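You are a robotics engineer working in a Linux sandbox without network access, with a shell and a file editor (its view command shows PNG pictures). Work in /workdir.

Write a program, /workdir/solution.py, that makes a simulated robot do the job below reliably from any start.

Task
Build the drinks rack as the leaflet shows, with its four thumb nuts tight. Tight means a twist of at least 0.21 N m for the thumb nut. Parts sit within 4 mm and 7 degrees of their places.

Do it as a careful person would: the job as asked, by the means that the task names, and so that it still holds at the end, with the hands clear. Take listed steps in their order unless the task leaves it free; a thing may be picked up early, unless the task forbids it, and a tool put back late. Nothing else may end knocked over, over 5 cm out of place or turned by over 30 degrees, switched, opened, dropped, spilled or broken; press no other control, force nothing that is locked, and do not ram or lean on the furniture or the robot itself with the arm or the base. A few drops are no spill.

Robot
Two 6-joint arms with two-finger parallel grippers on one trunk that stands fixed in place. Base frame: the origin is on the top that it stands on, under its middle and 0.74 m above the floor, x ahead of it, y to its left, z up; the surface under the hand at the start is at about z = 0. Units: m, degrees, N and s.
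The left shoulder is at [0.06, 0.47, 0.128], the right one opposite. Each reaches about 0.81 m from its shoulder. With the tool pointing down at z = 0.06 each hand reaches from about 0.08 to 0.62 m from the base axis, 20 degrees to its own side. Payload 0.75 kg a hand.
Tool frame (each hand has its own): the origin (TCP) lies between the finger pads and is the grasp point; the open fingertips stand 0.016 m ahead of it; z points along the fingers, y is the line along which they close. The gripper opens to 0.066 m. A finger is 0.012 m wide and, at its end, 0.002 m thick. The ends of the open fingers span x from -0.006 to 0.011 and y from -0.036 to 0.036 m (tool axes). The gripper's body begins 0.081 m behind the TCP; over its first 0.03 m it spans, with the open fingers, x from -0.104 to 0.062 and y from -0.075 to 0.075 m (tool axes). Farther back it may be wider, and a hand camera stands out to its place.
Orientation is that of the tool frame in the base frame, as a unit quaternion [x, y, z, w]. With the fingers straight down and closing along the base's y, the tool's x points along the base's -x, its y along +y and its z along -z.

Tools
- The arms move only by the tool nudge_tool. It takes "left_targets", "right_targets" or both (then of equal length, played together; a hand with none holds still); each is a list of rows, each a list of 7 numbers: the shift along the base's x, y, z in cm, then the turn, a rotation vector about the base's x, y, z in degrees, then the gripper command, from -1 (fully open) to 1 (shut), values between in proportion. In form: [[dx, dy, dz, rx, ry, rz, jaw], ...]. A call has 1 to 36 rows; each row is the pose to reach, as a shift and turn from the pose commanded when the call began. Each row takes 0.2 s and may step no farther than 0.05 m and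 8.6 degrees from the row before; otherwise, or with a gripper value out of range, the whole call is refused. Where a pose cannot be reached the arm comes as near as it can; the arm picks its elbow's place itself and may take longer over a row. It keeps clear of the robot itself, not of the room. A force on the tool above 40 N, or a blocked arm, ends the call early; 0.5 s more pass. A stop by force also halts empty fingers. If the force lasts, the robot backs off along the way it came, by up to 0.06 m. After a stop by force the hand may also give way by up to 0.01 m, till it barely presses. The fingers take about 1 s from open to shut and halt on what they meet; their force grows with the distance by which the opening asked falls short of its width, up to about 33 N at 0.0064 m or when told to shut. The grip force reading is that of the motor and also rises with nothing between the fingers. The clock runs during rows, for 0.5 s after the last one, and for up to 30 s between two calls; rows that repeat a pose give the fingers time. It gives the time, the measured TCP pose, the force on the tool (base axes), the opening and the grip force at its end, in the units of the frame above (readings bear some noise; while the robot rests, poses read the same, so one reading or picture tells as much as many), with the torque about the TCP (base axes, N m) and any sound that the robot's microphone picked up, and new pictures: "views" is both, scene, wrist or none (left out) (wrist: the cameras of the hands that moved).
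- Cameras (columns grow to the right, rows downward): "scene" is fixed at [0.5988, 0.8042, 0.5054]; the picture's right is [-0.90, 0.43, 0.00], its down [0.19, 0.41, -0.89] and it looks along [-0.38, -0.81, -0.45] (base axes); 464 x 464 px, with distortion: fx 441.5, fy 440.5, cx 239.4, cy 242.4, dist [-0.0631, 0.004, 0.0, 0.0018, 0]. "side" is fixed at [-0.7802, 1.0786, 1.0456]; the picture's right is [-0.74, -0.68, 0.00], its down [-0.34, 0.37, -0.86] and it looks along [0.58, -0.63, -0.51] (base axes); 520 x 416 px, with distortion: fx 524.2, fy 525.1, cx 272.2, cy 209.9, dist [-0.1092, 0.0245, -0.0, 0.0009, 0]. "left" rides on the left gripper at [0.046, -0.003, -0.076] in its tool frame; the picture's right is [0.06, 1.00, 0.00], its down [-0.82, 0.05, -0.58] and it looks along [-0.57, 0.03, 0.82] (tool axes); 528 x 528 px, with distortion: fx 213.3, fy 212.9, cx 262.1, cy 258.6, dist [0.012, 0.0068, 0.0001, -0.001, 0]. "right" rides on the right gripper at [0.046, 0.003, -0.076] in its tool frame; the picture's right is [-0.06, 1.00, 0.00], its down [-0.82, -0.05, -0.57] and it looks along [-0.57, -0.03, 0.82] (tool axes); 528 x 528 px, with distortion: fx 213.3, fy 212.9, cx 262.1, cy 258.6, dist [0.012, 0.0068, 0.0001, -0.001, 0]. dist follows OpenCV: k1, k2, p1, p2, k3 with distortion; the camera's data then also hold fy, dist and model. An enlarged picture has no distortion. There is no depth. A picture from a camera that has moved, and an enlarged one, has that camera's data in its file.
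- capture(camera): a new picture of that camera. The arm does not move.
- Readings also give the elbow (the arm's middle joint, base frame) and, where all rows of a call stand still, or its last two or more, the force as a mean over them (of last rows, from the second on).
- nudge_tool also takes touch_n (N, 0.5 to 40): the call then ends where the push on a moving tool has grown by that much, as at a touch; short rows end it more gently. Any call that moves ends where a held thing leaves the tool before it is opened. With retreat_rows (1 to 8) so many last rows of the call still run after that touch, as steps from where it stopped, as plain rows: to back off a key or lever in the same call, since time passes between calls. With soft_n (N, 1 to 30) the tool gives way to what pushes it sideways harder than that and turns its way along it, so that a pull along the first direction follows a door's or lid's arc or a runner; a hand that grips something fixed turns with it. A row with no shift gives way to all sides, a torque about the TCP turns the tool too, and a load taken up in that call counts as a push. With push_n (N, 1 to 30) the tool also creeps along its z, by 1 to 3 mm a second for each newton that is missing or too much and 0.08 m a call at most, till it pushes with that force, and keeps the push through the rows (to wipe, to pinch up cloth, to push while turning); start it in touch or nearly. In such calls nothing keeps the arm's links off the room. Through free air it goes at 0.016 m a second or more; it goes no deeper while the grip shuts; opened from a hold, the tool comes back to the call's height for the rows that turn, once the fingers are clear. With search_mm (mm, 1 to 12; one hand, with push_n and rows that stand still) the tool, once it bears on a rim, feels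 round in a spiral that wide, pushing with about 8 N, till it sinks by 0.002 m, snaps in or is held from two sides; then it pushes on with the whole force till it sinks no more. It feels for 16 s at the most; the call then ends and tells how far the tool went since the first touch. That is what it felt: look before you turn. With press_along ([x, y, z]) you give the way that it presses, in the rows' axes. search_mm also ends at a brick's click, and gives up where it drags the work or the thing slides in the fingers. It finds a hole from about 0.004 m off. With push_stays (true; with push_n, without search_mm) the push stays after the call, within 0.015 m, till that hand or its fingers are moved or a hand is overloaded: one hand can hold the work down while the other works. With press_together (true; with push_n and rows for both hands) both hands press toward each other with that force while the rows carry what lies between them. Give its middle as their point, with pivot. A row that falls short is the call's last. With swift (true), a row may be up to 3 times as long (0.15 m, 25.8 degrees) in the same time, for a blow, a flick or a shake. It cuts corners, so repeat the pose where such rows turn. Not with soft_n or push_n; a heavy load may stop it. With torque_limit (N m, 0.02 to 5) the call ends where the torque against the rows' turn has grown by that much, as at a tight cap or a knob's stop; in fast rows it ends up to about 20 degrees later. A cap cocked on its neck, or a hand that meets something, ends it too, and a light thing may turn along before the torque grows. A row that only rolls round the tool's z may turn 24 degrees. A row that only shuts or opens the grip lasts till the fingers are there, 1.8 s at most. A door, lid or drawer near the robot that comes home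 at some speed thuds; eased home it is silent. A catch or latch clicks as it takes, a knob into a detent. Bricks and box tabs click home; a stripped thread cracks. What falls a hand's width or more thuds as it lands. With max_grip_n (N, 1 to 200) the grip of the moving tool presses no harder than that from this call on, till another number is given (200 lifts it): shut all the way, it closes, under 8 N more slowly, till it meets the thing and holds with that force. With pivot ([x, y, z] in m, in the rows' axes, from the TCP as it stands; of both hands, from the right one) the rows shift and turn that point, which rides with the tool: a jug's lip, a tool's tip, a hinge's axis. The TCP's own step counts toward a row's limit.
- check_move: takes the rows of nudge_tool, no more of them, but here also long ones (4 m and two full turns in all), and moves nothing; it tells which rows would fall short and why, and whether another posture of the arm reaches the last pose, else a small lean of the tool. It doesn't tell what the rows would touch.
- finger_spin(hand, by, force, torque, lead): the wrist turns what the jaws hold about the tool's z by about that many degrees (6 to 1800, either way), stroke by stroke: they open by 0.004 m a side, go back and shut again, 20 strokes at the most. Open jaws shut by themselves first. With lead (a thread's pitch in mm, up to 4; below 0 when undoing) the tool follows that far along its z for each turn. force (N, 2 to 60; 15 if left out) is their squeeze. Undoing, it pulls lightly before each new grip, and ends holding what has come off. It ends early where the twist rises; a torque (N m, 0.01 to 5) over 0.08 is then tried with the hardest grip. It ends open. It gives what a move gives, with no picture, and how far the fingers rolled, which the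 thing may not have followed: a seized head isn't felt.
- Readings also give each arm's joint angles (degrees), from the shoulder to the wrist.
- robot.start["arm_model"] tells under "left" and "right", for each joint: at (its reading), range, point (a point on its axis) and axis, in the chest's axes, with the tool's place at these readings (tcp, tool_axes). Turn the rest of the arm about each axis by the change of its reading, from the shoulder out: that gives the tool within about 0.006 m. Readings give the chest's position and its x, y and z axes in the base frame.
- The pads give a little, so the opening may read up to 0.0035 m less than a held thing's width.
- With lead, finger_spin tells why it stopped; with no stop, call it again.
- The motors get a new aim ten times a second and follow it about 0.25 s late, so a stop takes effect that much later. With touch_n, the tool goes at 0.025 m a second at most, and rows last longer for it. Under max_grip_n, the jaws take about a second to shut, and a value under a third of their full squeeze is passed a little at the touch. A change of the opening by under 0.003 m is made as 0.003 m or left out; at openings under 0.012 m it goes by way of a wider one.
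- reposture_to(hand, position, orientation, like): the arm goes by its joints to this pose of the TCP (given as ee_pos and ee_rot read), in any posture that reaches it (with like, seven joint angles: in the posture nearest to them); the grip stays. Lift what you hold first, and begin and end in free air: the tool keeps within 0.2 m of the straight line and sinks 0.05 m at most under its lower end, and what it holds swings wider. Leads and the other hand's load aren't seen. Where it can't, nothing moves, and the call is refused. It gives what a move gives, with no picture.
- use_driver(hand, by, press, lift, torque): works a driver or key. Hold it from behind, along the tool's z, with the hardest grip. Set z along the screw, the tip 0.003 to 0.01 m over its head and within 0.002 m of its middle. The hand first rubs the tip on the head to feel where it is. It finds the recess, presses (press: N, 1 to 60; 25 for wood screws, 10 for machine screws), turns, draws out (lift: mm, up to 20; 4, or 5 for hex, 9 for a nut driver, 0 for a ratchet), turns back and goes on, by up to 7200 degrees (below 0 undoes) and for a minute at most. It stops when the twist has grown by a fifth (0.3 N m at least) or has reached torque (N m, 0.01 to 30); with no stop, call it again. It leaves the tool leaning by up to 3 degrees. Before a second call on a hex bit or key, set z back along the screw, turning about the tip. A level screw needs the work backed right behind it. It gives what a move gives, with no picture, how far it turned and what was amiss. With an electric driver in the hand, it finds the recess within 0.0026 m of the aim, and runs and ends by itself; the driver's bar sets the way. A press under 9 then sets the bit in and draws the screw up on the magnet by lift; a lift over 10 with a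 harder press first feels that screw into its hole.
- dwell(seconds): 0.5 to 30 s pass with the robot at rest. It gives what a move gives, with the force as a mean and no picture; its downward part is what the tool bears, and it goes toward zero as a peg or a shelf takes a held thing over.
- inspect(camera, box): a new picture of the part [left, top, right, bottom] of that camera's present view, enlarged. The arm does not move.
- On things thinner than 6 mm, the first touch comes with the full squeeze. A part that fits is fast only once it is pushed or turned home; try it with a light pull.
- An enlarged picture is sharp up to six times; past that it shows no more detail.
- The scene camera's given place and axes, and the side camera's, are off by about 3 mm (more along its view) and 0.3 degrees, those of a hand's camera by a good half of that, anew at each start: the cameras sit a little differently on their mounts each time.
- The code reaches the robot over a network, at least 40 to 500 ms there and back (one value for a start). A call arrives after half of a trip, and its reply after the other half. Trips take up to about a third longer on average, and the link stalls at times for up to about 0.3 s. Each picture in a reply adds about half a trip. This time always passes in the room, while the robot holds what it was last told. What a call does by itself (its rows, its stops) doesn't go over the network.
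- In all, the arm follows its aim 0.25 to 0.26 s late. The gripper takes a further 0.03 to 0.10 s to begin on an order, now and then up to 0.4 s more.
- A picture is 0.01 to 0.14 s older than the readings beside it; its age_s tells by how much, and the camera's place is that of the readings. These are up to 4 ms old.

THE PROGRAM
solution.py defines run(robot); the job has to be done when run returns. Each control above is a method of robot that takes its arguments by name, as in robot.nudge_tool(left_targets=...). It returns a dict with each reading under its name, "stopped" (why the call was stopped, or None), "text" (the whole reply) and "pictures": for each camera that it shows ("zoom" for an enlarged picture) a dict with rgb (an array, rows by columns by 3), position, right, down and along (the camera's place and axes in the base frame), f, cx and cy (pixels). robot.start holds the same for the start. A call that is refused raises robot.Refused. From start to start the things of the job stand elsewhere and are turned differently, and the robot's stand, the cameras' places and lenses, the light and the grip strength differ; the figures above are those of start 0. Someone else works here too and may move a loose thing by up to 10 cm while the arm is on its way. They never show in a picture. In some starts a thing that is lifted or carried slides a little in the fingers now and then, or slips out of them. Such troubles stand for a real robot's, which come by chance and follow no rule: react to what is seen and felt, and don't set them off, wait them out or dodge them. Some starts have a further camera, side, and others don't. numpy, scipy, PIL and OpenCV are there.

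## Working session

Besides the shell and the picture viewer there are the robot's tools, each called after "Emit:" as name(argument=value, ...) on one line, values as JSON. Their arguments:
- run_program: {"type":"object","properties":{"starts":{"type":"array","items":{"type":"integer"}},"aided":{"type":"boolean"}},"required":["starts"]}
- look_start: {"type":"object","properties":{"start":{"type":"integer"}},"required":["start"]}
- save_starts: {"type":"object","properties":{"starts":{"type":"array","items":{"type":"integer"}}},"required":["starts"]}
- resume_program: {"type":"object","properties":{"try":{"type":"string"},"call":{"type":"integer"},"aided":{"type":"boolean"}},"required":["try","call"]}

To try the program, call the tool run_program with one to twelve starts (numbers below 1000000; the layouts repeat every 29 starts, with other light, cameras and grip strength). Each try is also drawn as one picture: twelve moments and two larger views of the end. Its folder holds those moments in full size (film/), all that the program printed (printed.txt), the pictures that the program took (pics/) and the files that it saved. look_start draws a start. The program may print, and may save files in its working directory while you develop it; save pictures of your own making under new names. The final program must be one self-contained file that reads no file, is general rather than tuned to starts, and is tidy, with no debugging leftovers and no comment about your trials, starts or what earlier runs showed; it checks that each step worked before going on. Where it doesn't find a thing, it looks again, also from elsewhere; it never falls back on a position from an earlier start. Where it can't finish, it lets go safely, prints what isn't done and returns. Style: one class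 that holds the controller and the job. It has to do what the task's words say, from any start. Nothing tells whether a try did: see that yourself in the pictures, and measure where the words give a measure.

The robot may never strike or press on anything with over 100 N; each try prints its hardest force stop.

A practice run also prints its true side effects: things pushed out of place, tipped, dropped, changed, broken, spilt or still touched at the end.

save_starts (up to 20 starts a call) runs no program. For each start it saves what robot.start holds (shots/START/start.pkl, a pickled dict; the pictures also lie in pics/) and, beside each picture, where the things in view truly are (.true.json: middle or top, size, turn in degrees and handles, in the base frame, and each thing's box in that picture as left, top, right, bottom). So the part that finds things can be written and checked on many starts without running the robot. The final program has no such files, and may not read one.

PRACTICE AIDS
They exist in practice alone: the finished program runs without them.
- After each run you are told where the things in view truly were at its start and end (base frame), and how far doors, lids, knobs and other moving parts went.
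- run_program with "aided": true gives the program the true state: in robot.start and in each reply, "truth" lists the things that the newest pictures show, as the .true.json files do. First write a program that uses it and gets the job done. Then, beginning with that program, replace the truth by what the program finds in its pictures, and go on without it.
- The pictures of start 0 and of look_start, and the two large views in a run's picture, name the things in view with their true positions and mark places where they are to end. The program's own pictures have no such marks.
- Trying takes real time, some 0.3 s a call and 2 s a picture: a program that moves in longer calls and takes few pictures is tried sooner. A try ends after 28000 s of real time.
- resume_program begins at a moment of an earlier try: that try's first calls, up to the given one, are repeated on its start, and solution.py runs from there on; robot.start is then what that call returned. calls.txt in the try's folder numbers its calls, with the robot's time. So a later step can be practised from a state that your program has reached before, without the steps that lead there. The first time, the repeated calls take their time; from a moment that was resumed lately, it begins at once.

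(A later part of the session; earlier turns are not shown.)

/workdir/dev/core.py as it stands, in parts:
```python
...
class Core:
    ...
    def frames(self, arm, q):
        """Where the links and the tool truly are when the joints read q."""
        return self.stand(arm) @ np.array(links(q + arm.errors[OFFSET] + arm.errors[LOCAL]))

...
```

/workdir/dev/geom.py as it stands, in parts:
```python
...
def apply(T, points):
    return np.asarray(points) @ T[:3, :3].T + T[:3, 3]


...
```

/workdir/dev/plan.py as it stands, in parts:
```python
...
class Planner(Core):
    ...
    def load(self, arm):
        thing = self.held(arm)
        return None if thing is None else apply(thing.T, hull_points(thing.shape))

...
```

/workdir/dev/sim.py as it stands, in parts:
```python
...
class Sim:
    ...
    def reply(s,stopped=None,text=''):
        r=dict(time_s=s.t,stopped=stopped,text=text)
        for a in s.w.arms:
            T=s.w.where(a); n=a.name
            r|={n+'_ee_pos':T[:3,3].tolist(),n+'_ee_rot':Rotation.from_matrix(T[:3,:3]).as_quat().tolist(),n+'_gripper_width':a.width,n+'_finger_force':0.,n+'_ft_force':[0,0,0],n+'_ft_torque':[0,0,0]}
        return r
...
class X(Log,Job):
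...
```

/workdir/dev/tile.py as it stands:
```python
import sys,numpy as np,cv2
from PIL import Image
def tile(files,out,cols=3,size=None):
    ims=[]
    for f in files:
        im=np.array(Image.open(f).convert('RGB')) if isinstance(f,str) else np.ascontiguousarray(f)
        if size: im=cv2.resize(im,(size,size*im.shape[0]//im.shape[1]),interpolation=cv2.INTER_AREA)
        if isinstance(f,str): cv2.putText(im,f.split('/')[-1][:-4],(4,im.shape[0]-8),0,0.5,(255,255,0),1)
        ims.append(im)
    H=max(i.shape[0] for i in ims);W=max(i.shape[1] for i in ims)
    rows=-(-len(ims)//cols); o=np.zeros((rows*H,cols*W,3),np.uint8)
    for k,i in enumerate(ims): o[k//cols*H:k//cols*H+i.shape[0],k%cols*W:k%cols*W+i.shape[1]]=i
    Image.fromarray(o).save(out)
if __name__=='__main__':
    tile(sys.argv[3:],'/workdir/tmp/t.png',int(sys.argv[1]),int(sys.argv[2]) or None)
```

View /workdir/tmp/t.png

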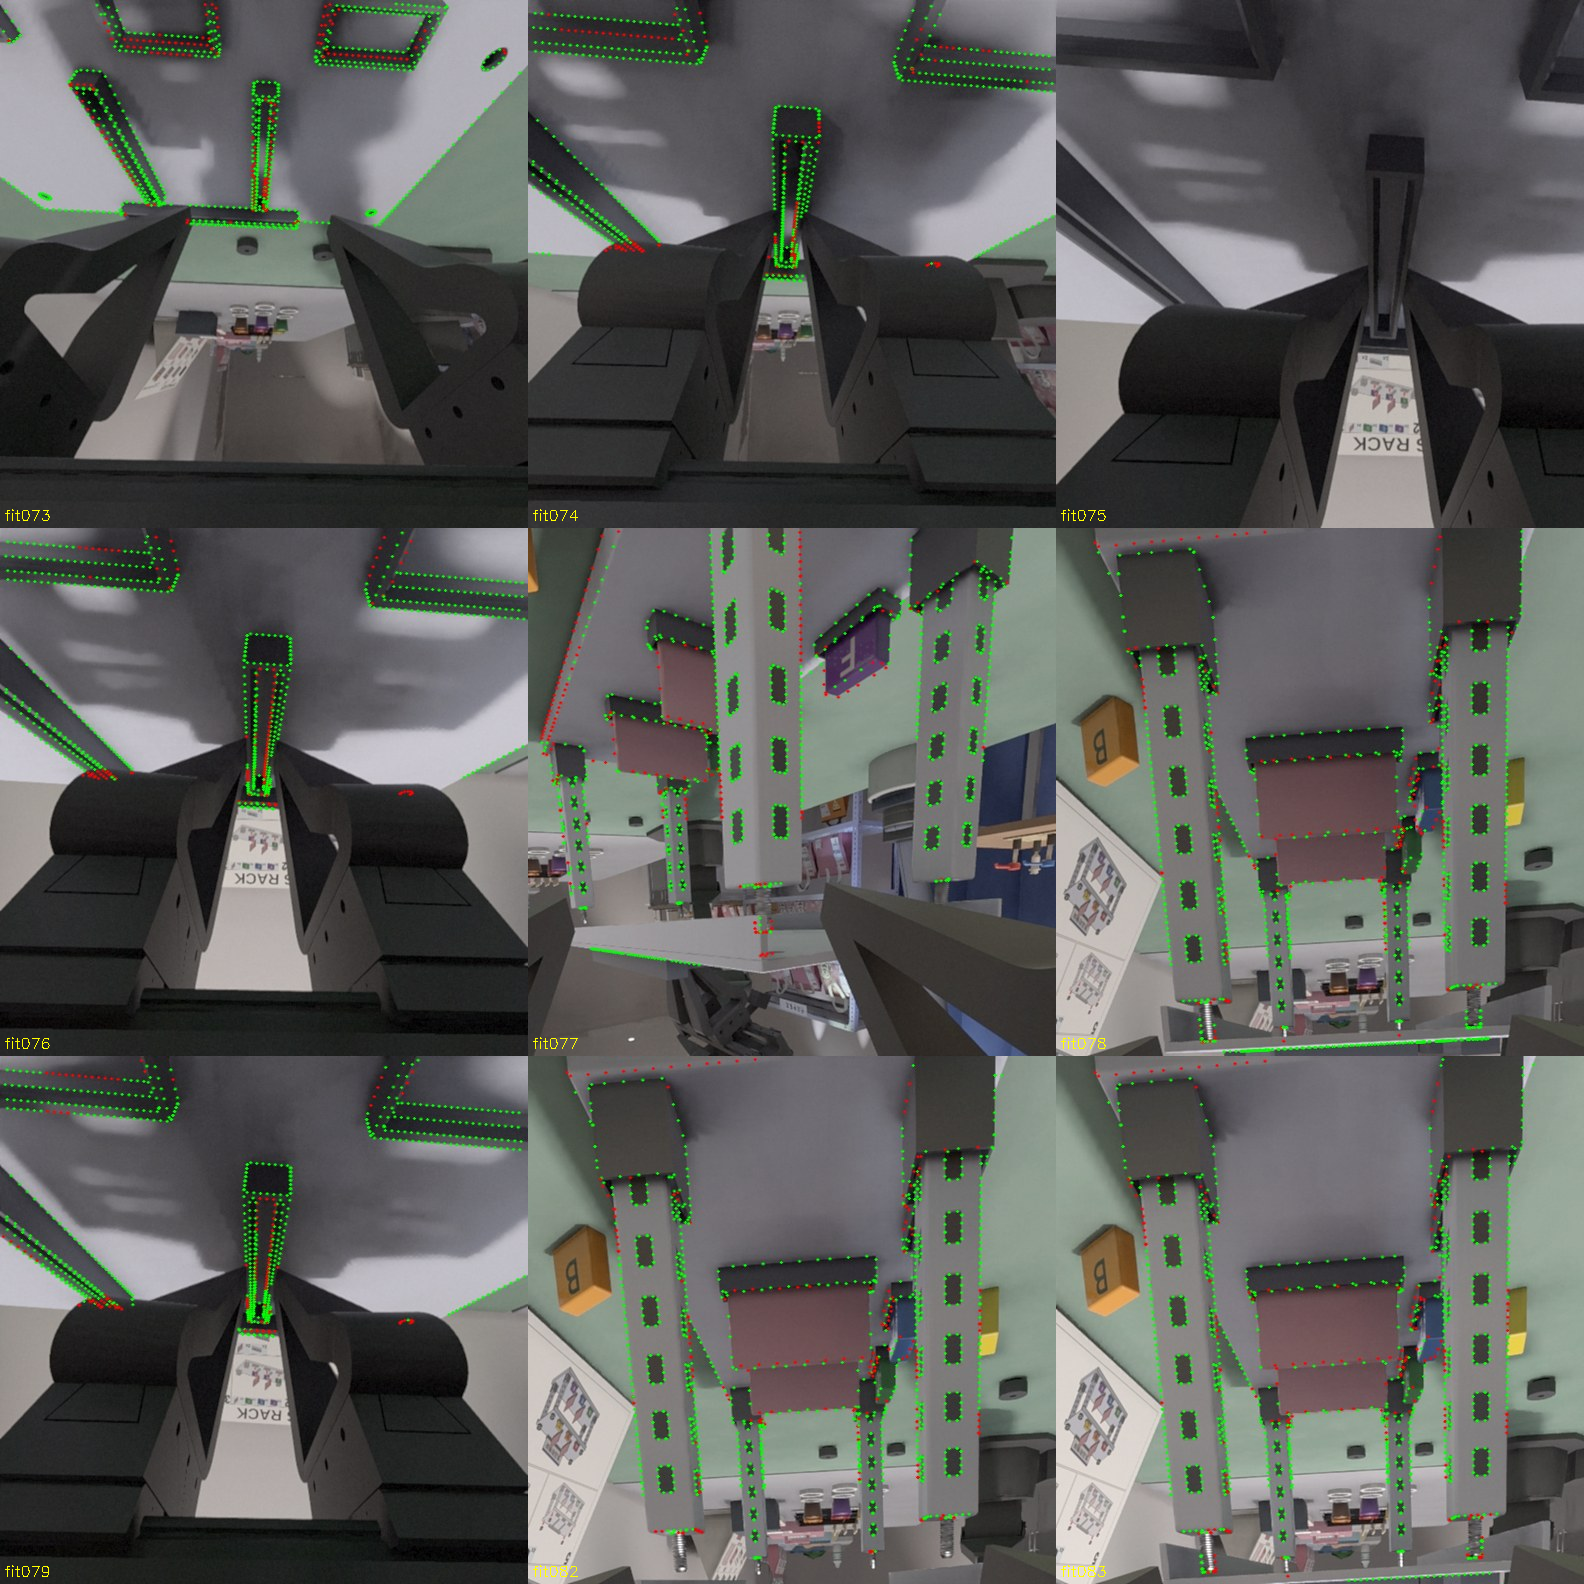

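```bash
cd /workdir/dev; cat > /tmp/w.py <<'E'
import sys; sys.path.insert(0,'/workdir/dev')
from sim import *
import glob
for k in (7,9):
    f=sorted(glob.glob(f'/workdir/runs/018_start{k}/state*.pkl'),key=os.path.getmtime)[-1]
    r=Record(start=pickle.load(open(f'/workdir/shots/{k}/start.pkl','rb'))); s=X(r); s.restore(f); a=s.right
    F=s.frames(a,a.q); print(k,a.q/DEG,'elbow',F[2][:3,3]*1000,'upper end',apply(F[1],(0,0,.3))*1000,'tcp',F[6][:3,3]*1000,s.reply['right_elbow'])
E
python3 /tmp/w.py; cd ..; ls runs/018_start7/film; python3 dev/tile.py 4 460 shots/{7,9,1,2,16,21,8,13}/pics/*side.png
```

```text
7 [ 66.61 -31.59  59.81   2.03  61.84 -17.78] elbow [  22.76 -559.88  419.18] upper end [   3.58 -607.34  388.65] tcp [ 123.27 -316.03   75.43] [0.0182, -0.567, 0.4149]
9 [ -17.01   19.28  -13.19   44.61   99.25 -107.83] elbow [ 206.99 -516.37  392.23] upper end [ 153.35 -499.5   411.99] tcp [ 488.32 -452.8   232.58] [0.2092, -0.5151, 0.3909]
00_0s.png
01_15s.png
02_36s.png
03_49s.png
04_63s.png
05_82s.png
06_100s.png
07_118s.png
08_135s.png
09_153s.png
10_183s.png
11_203s.png
```

View /workdir/tmp/t.png

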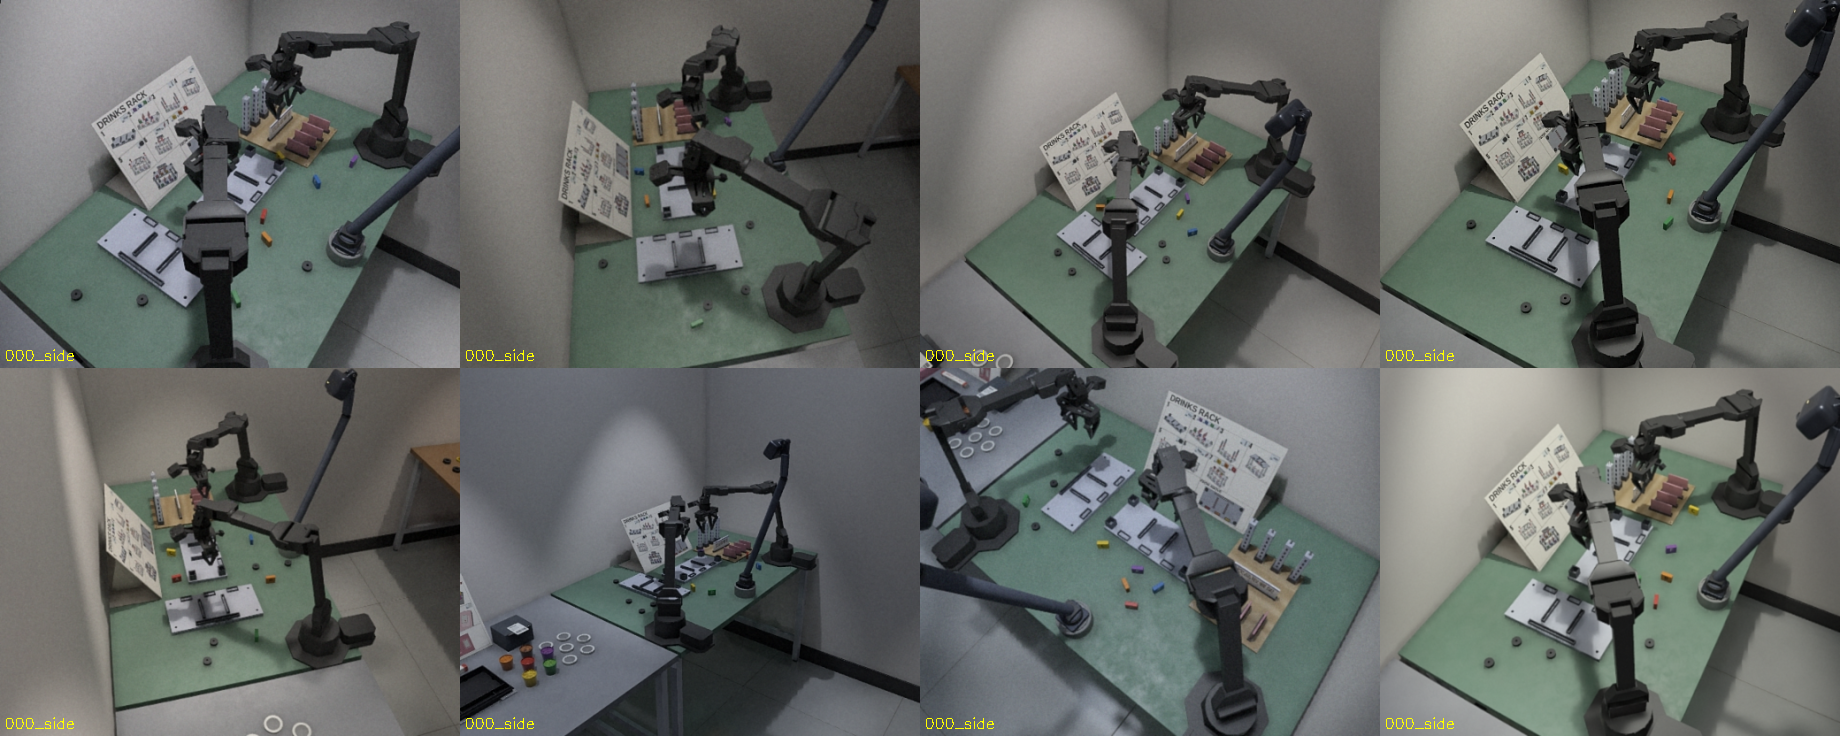

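```bash
cd /workdir; ls; wc -l dev/*.py; cat solution.py; cat dev/geom.py
```

```text
dev
pics
runs
shots
solution.py
start0
tmp
    21 dev/arm.py
    19 dev/cal1.py
    14 dev/cal2.py
    19 dev/cal3.py
    45 dev/cal4.py
     9 dev/cal5.py
   311 dev/core.py
    65 dev/devlog.py
    28 dev/explib.py
    22 dev/fake.py
    17 dev/fr.py
    43 dev/geo.py
     7 dev/geo2.py
     7 dev/geo3.py
   118 dev/geom.py
    50 dev/job.py
    18 dev/kin.py
    33 dev/models.py
    15 dev/montage.py
    19 dev/ov.py
   263 dev/plan.py
    32 dev/rs.py
    25 dev/rs2.py
   213 dev/search.py
    92 dev/shapes.py
   181 dev/sight.py
    72 dev/sim.py
   215 dev/skills.py
    18 dev/t1.py
    13 dev/tab.py
    15 dev/tile.py
    26 dev/tp.py
   148 dev/vis.py
  2193 total
import sys,os; os.environ['OMP_NUM_THREADS']='1'; sys.path.insert(0,'/workdir/dev')
from devlog import *
from job import *
import traceback
class X(Log,Job):
    watch=0; keep_fits=0
def run(robot):
    s=X(Spy(robot))
    try:
        s.take_stock(); s.save()
        for k,step in enumerate(s.steps[:10]):
            for _ in range(3):
                if step.thing is None: s.carry_out(step)
            s.save()
    except Exception: s.say(traceback.format_exc()); s.save()
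import cv2
import numpy as np
from types import SimpleNamespace as Record
from itertools import islice, product
from scipy.spatial import ConvexHull
from scipy.spatial.distance import cdist
from scipy.spatial.transform import Rotation

MM, DEG = 1e-3, np.pi / 180
UP = np.array([0., 0., 1.])


# ---------------------------------------------------------------- poses

def unit(vectors):
    return vectors / (np.linalg.norm(vectors, axis=-1, keepdims=True) + 1e-12)


def turn(vector):
    return cv2.Rodrigues(np.asarray(vector, float))[0]


def turn_of(matrix):
    return Rotation.from_matrix(matrix[:3, :3]).as_rotvec()


def pose(place=(0, 0, 0), axes=None):
    T = np.eye(4)
    T[:3, 3] = place
    if axes is not None:
        T[:3, :3] = axes
    return T


def spin(axis, angle):
    """Rotation matrix about the x, y or z axis (0, 1, 2)."""
    R, i, j = np.eye(3), (axis + 1) % 3, (axis + 2) % 3
    R[i, i] = R[j, j] = np.cos(angle)
    R[j, i] = np.sin(angle)
    R[i, j] = -R[j, i]
    return R


def inverse(T):
    return pose(-T[:3, :3].T @ T[:3, 3], T[:3, :3].T)


def apply(T, points):
    return np.asarray(points) @ T[:3, :3].T + T[:3, 3]


def twist(step, centre=np.zeros(3)):
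    """The motion that turns by step[3:] about centre and shifts by step[:3]."""
    R = turn(step[3:])
    return pose(centre - R @ centre + step[:3], R)


def untwist(T, centre=np.zeros(3)):
    return np.r_[apply(T, centre) - centre, turn_of(T)]


def raised(T, height):
    return pose(height * UP) @ T


def pointing(yaw, tilt):
    """Tool axes with the fingers down, then leaned forward by tilt and turned by yaw."""
    return spin(2, yaw) @ spin(1, np.pi - tilt)


# ---------------------------------------------------------------- arm

UPPER_ARM, FOREARM, HAND = np.array([.0596, 0, .3]), .3, .1998
TOOL_AXES = spin(1, np.pi / 2)
JOINT_AXES = (2, 1, 1, 0, 1, 0)


def links(q):
    """Frames of the six links and of the tool, from the shoulder."""
    frames, T = [], np.eye(4)
    for offset, axis, angle in zip((0, 0, UPPER_ARM, (FOREARM, 0, 0), 0, 0), JOINT_AXES, q):
        T = T @ pose(offset, spin(axis, angle))
        frames.append(T)
    return frames + [T @ pose((HAND, 0, 0), TOOL_AXES)]


def joints_for(T):
    """Joint angles (elbow up) for a tool pose given from the shoulder, or None."""
    wrist, upper = T[:3, 3] - HAND * T[:3, 2], np.hypot(UPPER_ARM[0], UPPER_ARM[2])
    span = np.sqrt(wrist @ wrist)
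    if not .1 < span < upper + FOREARM - 1e-4:
        return None
    waist, rise = np.arctan2(wrist[1], wrist[0]), np.arcsin(wrist[2] / span)
    shoulder = (np.arcsin((upper ** 2 + span ** 2 - FOREARM ** 2) / (2 * upper * span))
                - rise - np.arctan2(UPPER_ARM[0], UPPER_ARM[2]))
    slope = np.arccos((FOREARM ** 2 + span ** 2 - upper ** 2) / (2 * FOREARM * span)) - rise
    M = (spin(2, waist) @ spin(1, slope)).T @ T[:3, :3] @ TOOL_AXES.T
    return np.array([waist, shoulder, slope - shoulder, np.arctan2(M[1, 0], -M[2, 0]),
                     np.arccos(np.clip(M[0, 0], -1, 1)), np.arctan2(M[0, 1], M[0, 2])])


def jacobian(q):
    frames = links(q)
    axes = np.array([T[:3, axis] for T, axis in zip(frames, JOINT_AXES)])
    levers = frames[6][:3, 3] - np.array([T[:3, 3] for T in frames[:6]])
    return np.c_[np.cross(axes, levers), axes].T


def gravity(q):
    """Rough torque of the arm's own weight on each joint."""
    frames = links(q)
    torque = np.zeros(6)
    for link, mass, centre in ((1, .8, (.02, 0, .226)), (2, .74, (.19, 0, 0)), (5, .8, (.09, 0, .015))):
        at = apply(frames[link], centre)
        for j in range(link + 1):
            lever, axis = at - frames[j][:3, 3], frames[j][:3, JOINT_AXES[j]]
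            torque[j] += 9.81 * mass * (lever[0] * axis[1] - lever[1] * axis[0])
    return torque
```

```bash
cd /workdir; cat dev/shapes.py dev/sight.py
```

```text
from geom import *

# ---------------------------------------------------------------- shapes (lengths in mm)

COLOURS = dict(table=(97, 115, 102), plate=(160, 161, 173), card=(163, 159, 155), wood=(145, 126, 100),
               nut=(50, 50, 50), divider=(170, 117, 124), red=(160, 72, 62), orange=(165, 110, 52),
               yellow=(178, 158, 57), green=(69, 130, 76), blue=(57, 92, 142), purple=(108, 82, 138),
               post=(150, 150, 163), sign=(175, 168, 162), wall=(88, 88, 95), stud=(120, 118, 118),
               hole=(22, 22, 22), unknown=(np.nan,) * 3)


def solid(corners, colour, rounding=0.):
    """A convex solid: its face planes, and its edges with the two faces that meet in each."""
    corners = np.asarray(corners, float) * MM
    hull = ConvexHull(corners)
    _, first, face = np.unique(np.round(hull.equations, 6) + 0., axis=0, return_index=True, return_inverse=True)
    face = face.ravel()
    edges = np.array([(*np.delete(triangle, k), face[i], face[j]) for i, triangle in enumerate(hull.simplices)
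                      for k, j in enumerate(hull.neighbors[i]) if face[i] < face[j]])
    return Record(planes=hull.equations[first] * [1, 1, 1, -1], edges=corners[edges[:, :2]], faces=edges[:, 2:],
                  colours=np.tile(COLOURS[colour], (len(first), 1)), corners=corners,
                  rounding=np.full(len(edges), rounding * MM))


def block(x, y, size_x, size_y, foot, top, colour, rounding=0.):
    return [solid([(x + a * size_x / 2, y + b * size_y / 2, z) for a in (-1, 1) for b in (-1, 1)
                   for z in (foot, top)], colour, rounding)]


def disc(x, y, width, foot, top, colour, sides=12):
    radius = width / (1 + np.cos(np.pi / sides))
    return [solid([(x + radius * np.cos(a), y + radius * np.sin(a), z)
                   for a in np.arange(sides) * 2 * np.pi / sides for z in (foot, top)], colour)]


def socket(x, y, size_x, size_y, foot, height, rim=1.5, chamfer=2.):
    """Four walls, 3 mm thick, with a chamfered mouth."""
    top = foot + height
    cut = ((0, foot), (0, top), (rim, top), (3, top - chamfer), (3, foot))
    return [solid([(x + a * (size_x / 2 - inset), y + b * (size_y / 2 - inset), z) for a, b in ends
                   for inset, z in cut], 'wall')
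            for ends in (((-1, -1), (-1, 1)), ((1, -1), (1, 1)), ((-1, -1), (1, -1)), ((-1, 1), (1, 1)))]


def shape(*pieces):
    """Joins pieces (lists of solids) into one shape; each piece also gives one box to keep clear of."""
    solids = [s for piece in pieces for s in piece]
    counts = [len(s.planes) for s in solids]
    first = np.cumsum([0] + counts[:-1])
    bounds = np.array([(c.min(0), c.max(0)) for c in (np.concatenate([s.corners for s in p]) for p in pieces)])
    joined = {key: np.concatenate([vars(s)[key] for s in solids])
              for key in ('planes', 'edges', 'colours', 'corners', 'rounding')}
    return Record(**joined, faces=np.concatenate([s.faces + k for s, k in zip(solids, first)]), first=first,
                  owner=np.repeat(np.arange(len(solids)), counts), boxes=bounds,
                  low=bounds[:, 0].min(0), high=bounds[:, 1].max(0))


FLOOR = 18
TAG_SLOTS = [(-63, y) for y in (86, 0, -86)]
DIVIDER_SLOTS = [(2, y) for y in (43, -43)]
CORNERS = [(56, 145), (-56, 145), (56, -145), (-56, -145)]
SIGN_SLOT = (64, 0)
TRAY_DIVIDERS = [(-110, y) for y in (78, 26, -26, -78)]
TRAY_POSTS = [(90, y) for y in (87, 29, -29, -87)]
BAYS = ([socket(*at, 19, 43, FLOOR, 8) for at in TAG_SLOTS] + [socket(*at, 87, 12, FLOOR, 12) for at in DIVIDER_SLOTS])
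POST_MARKS = [block(0, 0, *size, z, z + 10, 'nut')[0] for z in range(25, 126, 20) for size in ((20.2, 6), (6, 20.2))]
SHAPES = dict(
    clutter=shape(block(400, 0, 500, 1100, 0, 190, 'unknown')),
    table=shape(block(300, 0, 900, 1400, -20, 0, 'table')),
    base=shape(block(0, 0, 150, 324, 4, FLOOR, 'plate'), *BAYS,
               *[socket(*at, 26.8, 26.8, FLOOR, 28, 1, 3) for at in CORNERS]),
    deck=shape(block(0, 0, 150, 324, FLOOR - 3, FLOOR, 'plate'), *BAYS, socket(*SIGN_SLOT, 12, 157, FLOOR, 12),
               *[block(x, 0, 3, 324, 0, FLOOR - 3, 'plate') for x in (-73.5, 73.5)],
               *[disc(*at, 7.6, FLOOR - 3.05, FLOOR + .05, 'hole') for at in CORNERS]),
    tray=shape(block(-25, 0, 290, 230, 0, 8, 'wood'), socket(0, 0, 13, 159, 8, 10),
               *[socket(*at, 89, 13, 8, 10) for at in TRAY_DIVIDERS],
               *[socket(*at, 28.8, 28.8, 8, 22, 1, 3) for at in TRAY_POSTS]),
    leaflet=shape(block(2, 0, 4, 428, 0, 306, 'card')),
    pedestal=shape(disc(0, 0, 215, 0, 24, 'unknown', 8), disc(0, 0, 150, 24, 165, 'unknown', 8),
                   block(-130, 0, 150, 170, 0, 80, 'unknown')),
    mast=shape(disc(0, 0, 90, -10, 80, 'unknown', 8), disc(0, 0, 45, 80, 800, 'unknown', 8)),
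    divider=shape(block(0, 0, 80, 5, 0, 50, 'divider', 1)),
    post=shape(block(0, 0, 20, 20, 0, 150, 'post', 1) + POST_MARKS, disc(0, 0, 5.8, 150, 166, 'stud', 8)),
    sign=shape(block(0, 0, 5, 150, 0, 60, 'sign', .5)),
    nut=shape(disc(0, 0, 29, 0, 16, 'nut', 16)),
    **{colour: shape(block(0, 0, 12, 36, 0, 30, colour, 1))
       for colour in ('red', 'orange', 'yellow', 'green', 'blue', 'purple')})
FINGER = [[(9.5, -.3, 16), (-1.5, -.3, 15.5), (9.5, 2.5, 16), (-1.5, 2.5, 15.5), (21, 5, -40), (21.5, 24, -42),
           (-21, 6.5, -61), (-21, 28, -61), (22, 5, -61), (22, 28, -61)],
          [(x, y, z) for x, z in ((20, -42), (25, -44), (28, -50), (28, -60), (18, -82), (-22, -82), (-21, -61))
           for y in (4.5, 29)]]
FINGERS = {side: shape(*[[solid(np.array(part) * [1, side, 1], 'unknown')] for part in FINGER]) for side in (-1, 1)}
from shapes import *

# ---------------------------------------------------------------- matching shapes to pictures
# A scene is a list of (shape, pose in the camera's frame).

CONTRAST = np.array([[1 / 3, 1 / 3, 1 / 3], [1.2, -1.2, 0], [.7, .7, -1.4]], np.float32).T


def project(view, points):
    return points[..., :2] / points[..., 2:] * view.f + view.centre


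def rays(view, pixels):
    pixels = np.asarray(pixels, float)
    return np.concatenate([(pixels - view.centre) / view.f, np.ones(pixels.shape[:-1] + (1,))], -1)


def cast(scene, directions, up):
    """Depth, shaded colour and scene index of what each ray meets first."""
    count = len(directions)
    depth, colour, who = np.full(count, np.inf), np.full((count, 3), np.nan), np.full(count, -1)
    for k, (form, T) in enumerate(scene):
        eye, way = -T[:3, 3] @ T[:3, :3], directions @ T[:3, :3] + 1e-9
        a, b = (form.low - 1e-4 - eye) / way, (form.high + 1e-4 - eye) / way
        near, far = np.minimum(a, b).max(1), np.maximum(a, b).min(1)
        i = np.flatnonzero((near < far) & (far > 0) & (near < depth))
        if not len(i):
            continue
        slope = (way[i] @ form.planes[:, :3].T).astype(np.float32)
        slope[slope == 0] = 1e-12
        reach = (form.planes[:, 3] - form.planes[:, :3] @ eye).astype(np.float32) / slope
        entry = np.where(slope < 0, reach, -np.inf)
        near = np.maximum.reduceat(entry, form.first, 1)
        far = np.minimum.reduceat(np.where(slope < 0, np.inf, reach), form.first, 1)
        near[(near > far) | (near <= 0)] = np.inf
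        hit = near.min(1) < depth[i]
        face = np.where(form.owner == near[hit].argmin(1)[:, None], entry[hit], -np.inf).argmax(1)
        light = .6 + .4 * np.clip(form.planes[face, :3] @ (up @ T[:3, :3]), 0, 1)
        depth[i[hit]], colour[i[hit]], who[i[hit]] = near[hit].min(1), form.colours[face] * light[:, None], k
    return depth, colour, who


def outline(view, scene, which, most=1600):
    """Points on the edges of the shapes `which` that should show, with the contrast expected across each."""
    found = []
    for k in which:
        form, T = scene[k]
        front = (form.planes[:, :3] @ (-T[:3, 3] @ T[:3, :3]) > form.planes[:, 3])[form.faces]
        normals = form.planes[form.faces, :3] @ T[:3, :3].T
        bend = (normals[:, 0] * normals[:, 1]).sum(1)
        shown = front.any(1) & (~front.all(1) | (bend < .85))
        ends, crease, corner = apply(T, form.edges[shown]), front.all(1)[shown], normals[shown].sum(1)
        run = ends[:, 1] - ends[:, 0]
        outward = unit(np.where(crease[:, None], corner, np.cross(ends[:, 0], run)))
        outward *= np.sign((outward * corner).sum(1))[:, None]
        inset = form.rounding[shown, None] * (outward - corner / (1 + bend[shown, None]))
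        count = np.linalg.norm(run, axis=1) * view.f / np.maximum(ends[:, :, 2].mean(1), .05) / view.gap
        count = np.clip(count, 1, 150).astype(int)
        j = np.repeat(np.arange(len(ends)), count)
        share = (np.arange(count.sum()) - np.repeat(np.cumsum(count) - count, count) + .5) / count[j]
        found.append(np.c_[ends[j, 0] + share[:, None] * run[j], run[j], inset[j], crease[j], np.full(len(j), k)])
    found = np.concatenate(found)
    found = found[found[:, 2] > .02]
    pixels = project(view, found[:, :3])
    inside = np.flatnonzero(((pixels > 3) & (pixels < view.size - 4)).all(1))
    inside = inside[np.linspace(0, len(inside) - 1, min(len(inside), most)).astype(int)]
    points, run, inset, crease, owner = np.split(found[inside], [3, 6, 9, 10], 1)
    pixels = pixels[inside]
    across = unit((project(view, points + 1e-3 * run) - pixels)[:, ::-1] * [-1, 1])
    depth, colour, who = cast(scene, rays(view, np.r_[pixels - 1.5 * across, pixels + 1.5 * across, pixels]), view.up)
    before, after, _ = np.log(colour.reshape(3, -1, 3) + 8)
    change = (after - before) @ CONTRAST
    strength = np.linalg.norm(change, axis=1)
    keep = ((depth.reshape(3, -1)[2] > points[:, 2] - 5e-4) & (strength > .15)
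            & (who.reshape(3, -1)[:2] == owner[:, 0]).any(0))
    points = (points + inset)[keep]
    return Record(points=points, pixels=project(view, points), across=across[keep], change=unit(change[keep]),
                  strength=np.maximum(strength[keep], .25), crease=crease[keep, 0] > 0)


def edge_peaks(view, edge, reach):
    """Offsets and weights of the matching colour steps across each outline point."""
    steps = np.arange(-reach - 3, reach + 4)
    along, profile = edge.across[:, ::-1] * [1, -1], 0
    for k in range(-2, 3):
        at = ((edge.pixels + k * along)[:, None] + steps[:, None] * edge.across[:, None]).astype(np.float32)
        profile = profile + cv2.remap(view.image, at[..., 0], at[..., 1], cv2.INTER_LINEAR,
                                      borderMode=cv2.BORDER_REPLICATE)
    rise = 2 * (profile[:, 3:-1] - profile[:, 1:-3]) / (profile[:, 4:] + profile[:, :-4])
    rise = np.einsum('psc,pc->ps', rise, edge.change @ CONTRAST.T)
    rise = np.maximum(rise, -rise * np.where(edge.crease, .7, .25)[:, None])
    a, b, c = rise[:, :-2], rise[:, 1:-1], rise[:, 2:]
    offset = steps[3:-3] + np.clip(.5 * (a - c) / np.minimum(a - 2 * b + c, -1e-6), -.5, .5)
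    return offset, np.where((b >= a) & (b > c) & (b > .05), np.minimum(b / (.4 * edge.strength[:, None]), 1), 0)


def slide(view, edge, centre, doubt):
    """The likeliest pixels of the outline: each of a few bendings that doubt allows is slid over the picture."""
    root = np.linalg.cholesky(doubt)
    motion = image_motion(view, edge.points, centre) @ root
    shift = motion.mean(0)
    reach = float(np.clip(3 * np.linalg.norm(shift, axis=1).max(), 6, 110))
    stride = max(1, round(reach / 18))
    _, sizes, modes = np.linalg.svd((motion - shift).reshape(-1, 6) / np.sqrt(len(motion)), full_matrices=False)
    counts = np.minimum((sizes[:2] / max(stride, 1.5)).astype(int), (3, 2))
    image = np.log(cv2.GaussianBlur(view.image, (0, 0), .7 * stride + .3)[::stride, ::stride]) @ CONTRAST
    reach = int(reach / stride)
    pad = reach + 40
    slopes = np.pad(np.dstack([cv2.Sobel(image, -1, 1, 0, scale=.25), cv2.Sobel(image, -1, 0, 1, scale=.25)]),
                    ((pad, pad), (pad, pad), (0, 0)))
    some = np.linspace(0, len(edge.pixels) - 1, min(len(edge.pixels), 150)).astype(int)
    weights = (np.c_[edge.change * edge.across[:, :1], edge.change * edge.across[:, 1:]]
               / (.25 * edge.strength[:, None]))[some].astype(np.float32)
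    against = np.where(edge.crease[some], .6, -.3).astype(np.float32)
    moves = stride * np.dstack(np.meshgrid(*[np.arange(-reach, reach + 1)] * 2))
    spread = np.linalg.inv(shift @ shift.T + 9 * np.eye(2))
    places = []
    for amounts in product(*[np.arange(-n, n + 1) * 2.6 / (n + .5) for n in counts]):
        pixels = project(view, apply(twist(root @ (amounts @ modes[:2]), centre), edge.points))
        cells = np.clip(np.round(pixels[some] / stride).astype(int) + pad, reach, len(slopes) - reach - 1)
        score = np.array([slopes[y - reach:y + reach + 1, x - reach:x + reach + 1] @ w
                          for (x, y), w in zip(cells, weights)]).clip(-1, 1)
        score = np.where(score > 0, score, -score * against[:, None, None]).mean(0)
        score -= .012 * (((moves @ spread) * moves).sum(2) + np.dot(amounts, amounts))
        best = np.unravel_index(score.argmax(), score.shape)
        places.append((score[best], pixels + moves[best]))
    return [pixels for _, pixels in sorted(places, key=lambda place: -place[0])[:4]]


def image_motion(view, points, centre):
    """How the pixels of points change with a twist about centre."""
    J = np.zeros((len(points), 2, 3))
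    J[:, 0, 0] = J[:, 1, 1] = 1
    J[:, :, 2] = -points[:, :2] / points[:, 2:]
    J *= view.f / points[:, 2, None, None]
    return np.concatenate([J, np.cross((points - centre)[:, None], J)], 2)


def match(view, scene, which, centre, doubt):
    """The twist about centre, of covariance doubt, that lays the shapes `which` on the picture.

    Also gives the information that the picture holds on it, and the share of the outline that was found."""
    prior, first = np.linalg.inv(doubt), outline(view, scene, which)
    best = Record(step=np.zeros(6), information=0 * prior, score=0., count=len(first.points), edge=first)
    if best.count < 12:
        return best
    J = image_motion(view, first.points, centre)
    reach = 3 * np.sqrt(np.einsum('pia,ab,pib->pi', J, doubt, J).mean(0).max())
    for goal in slide(view, first, centre, doubt) + [None] if reach > 8 else [None]:
        M, edge = np.eye(4), first
        for _ in range(3 * (goal is not None)):
            points = apply(M, first.points)
            J = image_motion(view, points, centre).reshape(-1, 6)
            pull = J.T @ (goal - project(view, points)).ravel() / len(points) - prior @ untwist(M, centre)
            M = twist(np.linalg.solve(J.T @ J / len(points) + prior, pull), centre) @ M
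        for stage, widths in enumerate(((6, 4, 2.5) if reach > 8 else (4, 2.5), (2, 1.3, .8))):
            if stage or goal is not None:
                edge = outline(view, [(form, M @ T if k in which else T) for k, (form, T) in enumerate(scene)], which)
            if len(edge.points) < 12:
                break
            rest, each = apply(inverse(M), edge.points), np.arange(len(edge.points))
            offset, quality = edge_peaks(view, edge, int(3 * widths[0]) + 1)
            for width in np.repeat(widths, 3):
                points = apply(M, rest)
                miss = offset - ((project(view, points) - edge.pixels) * edge.across).sum(1)[:, None]
                weight = quality / (1 + (miss / width) ** 2 / 2) ** 2
                miss, weight = miss[each, weight.argmax(1)], weight.max(1)
                J = (image_motion(view, points, centre) * edge.across[:, :, None]).sum(1)
                scaled = weight / (max(width, 1) ** 2 * max(1, len(weight) / 100))
                information = J.T @ (scaled[:, None] * J)
                pull = J.T @ (scaled * miss) - prior @ untwist(M, centre)
                M = twist(np.linalg.solve(information + prior, pull), centre) @ M
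        else:
            edge.found = (np.abs(miss) < max(1.2, .35 * MM * view.f / points[:, 2].mean())) & (weight > .1)
            edge.at = project(view, apply(M, rest))
            if edge.found.mean() > best.score:
                best = Record(step=untwist(M, centre), information=information, score=edge.found.mean(),
                              count=len(miss), edge=edge)
            if best.score > .8:
                break
    return best
```

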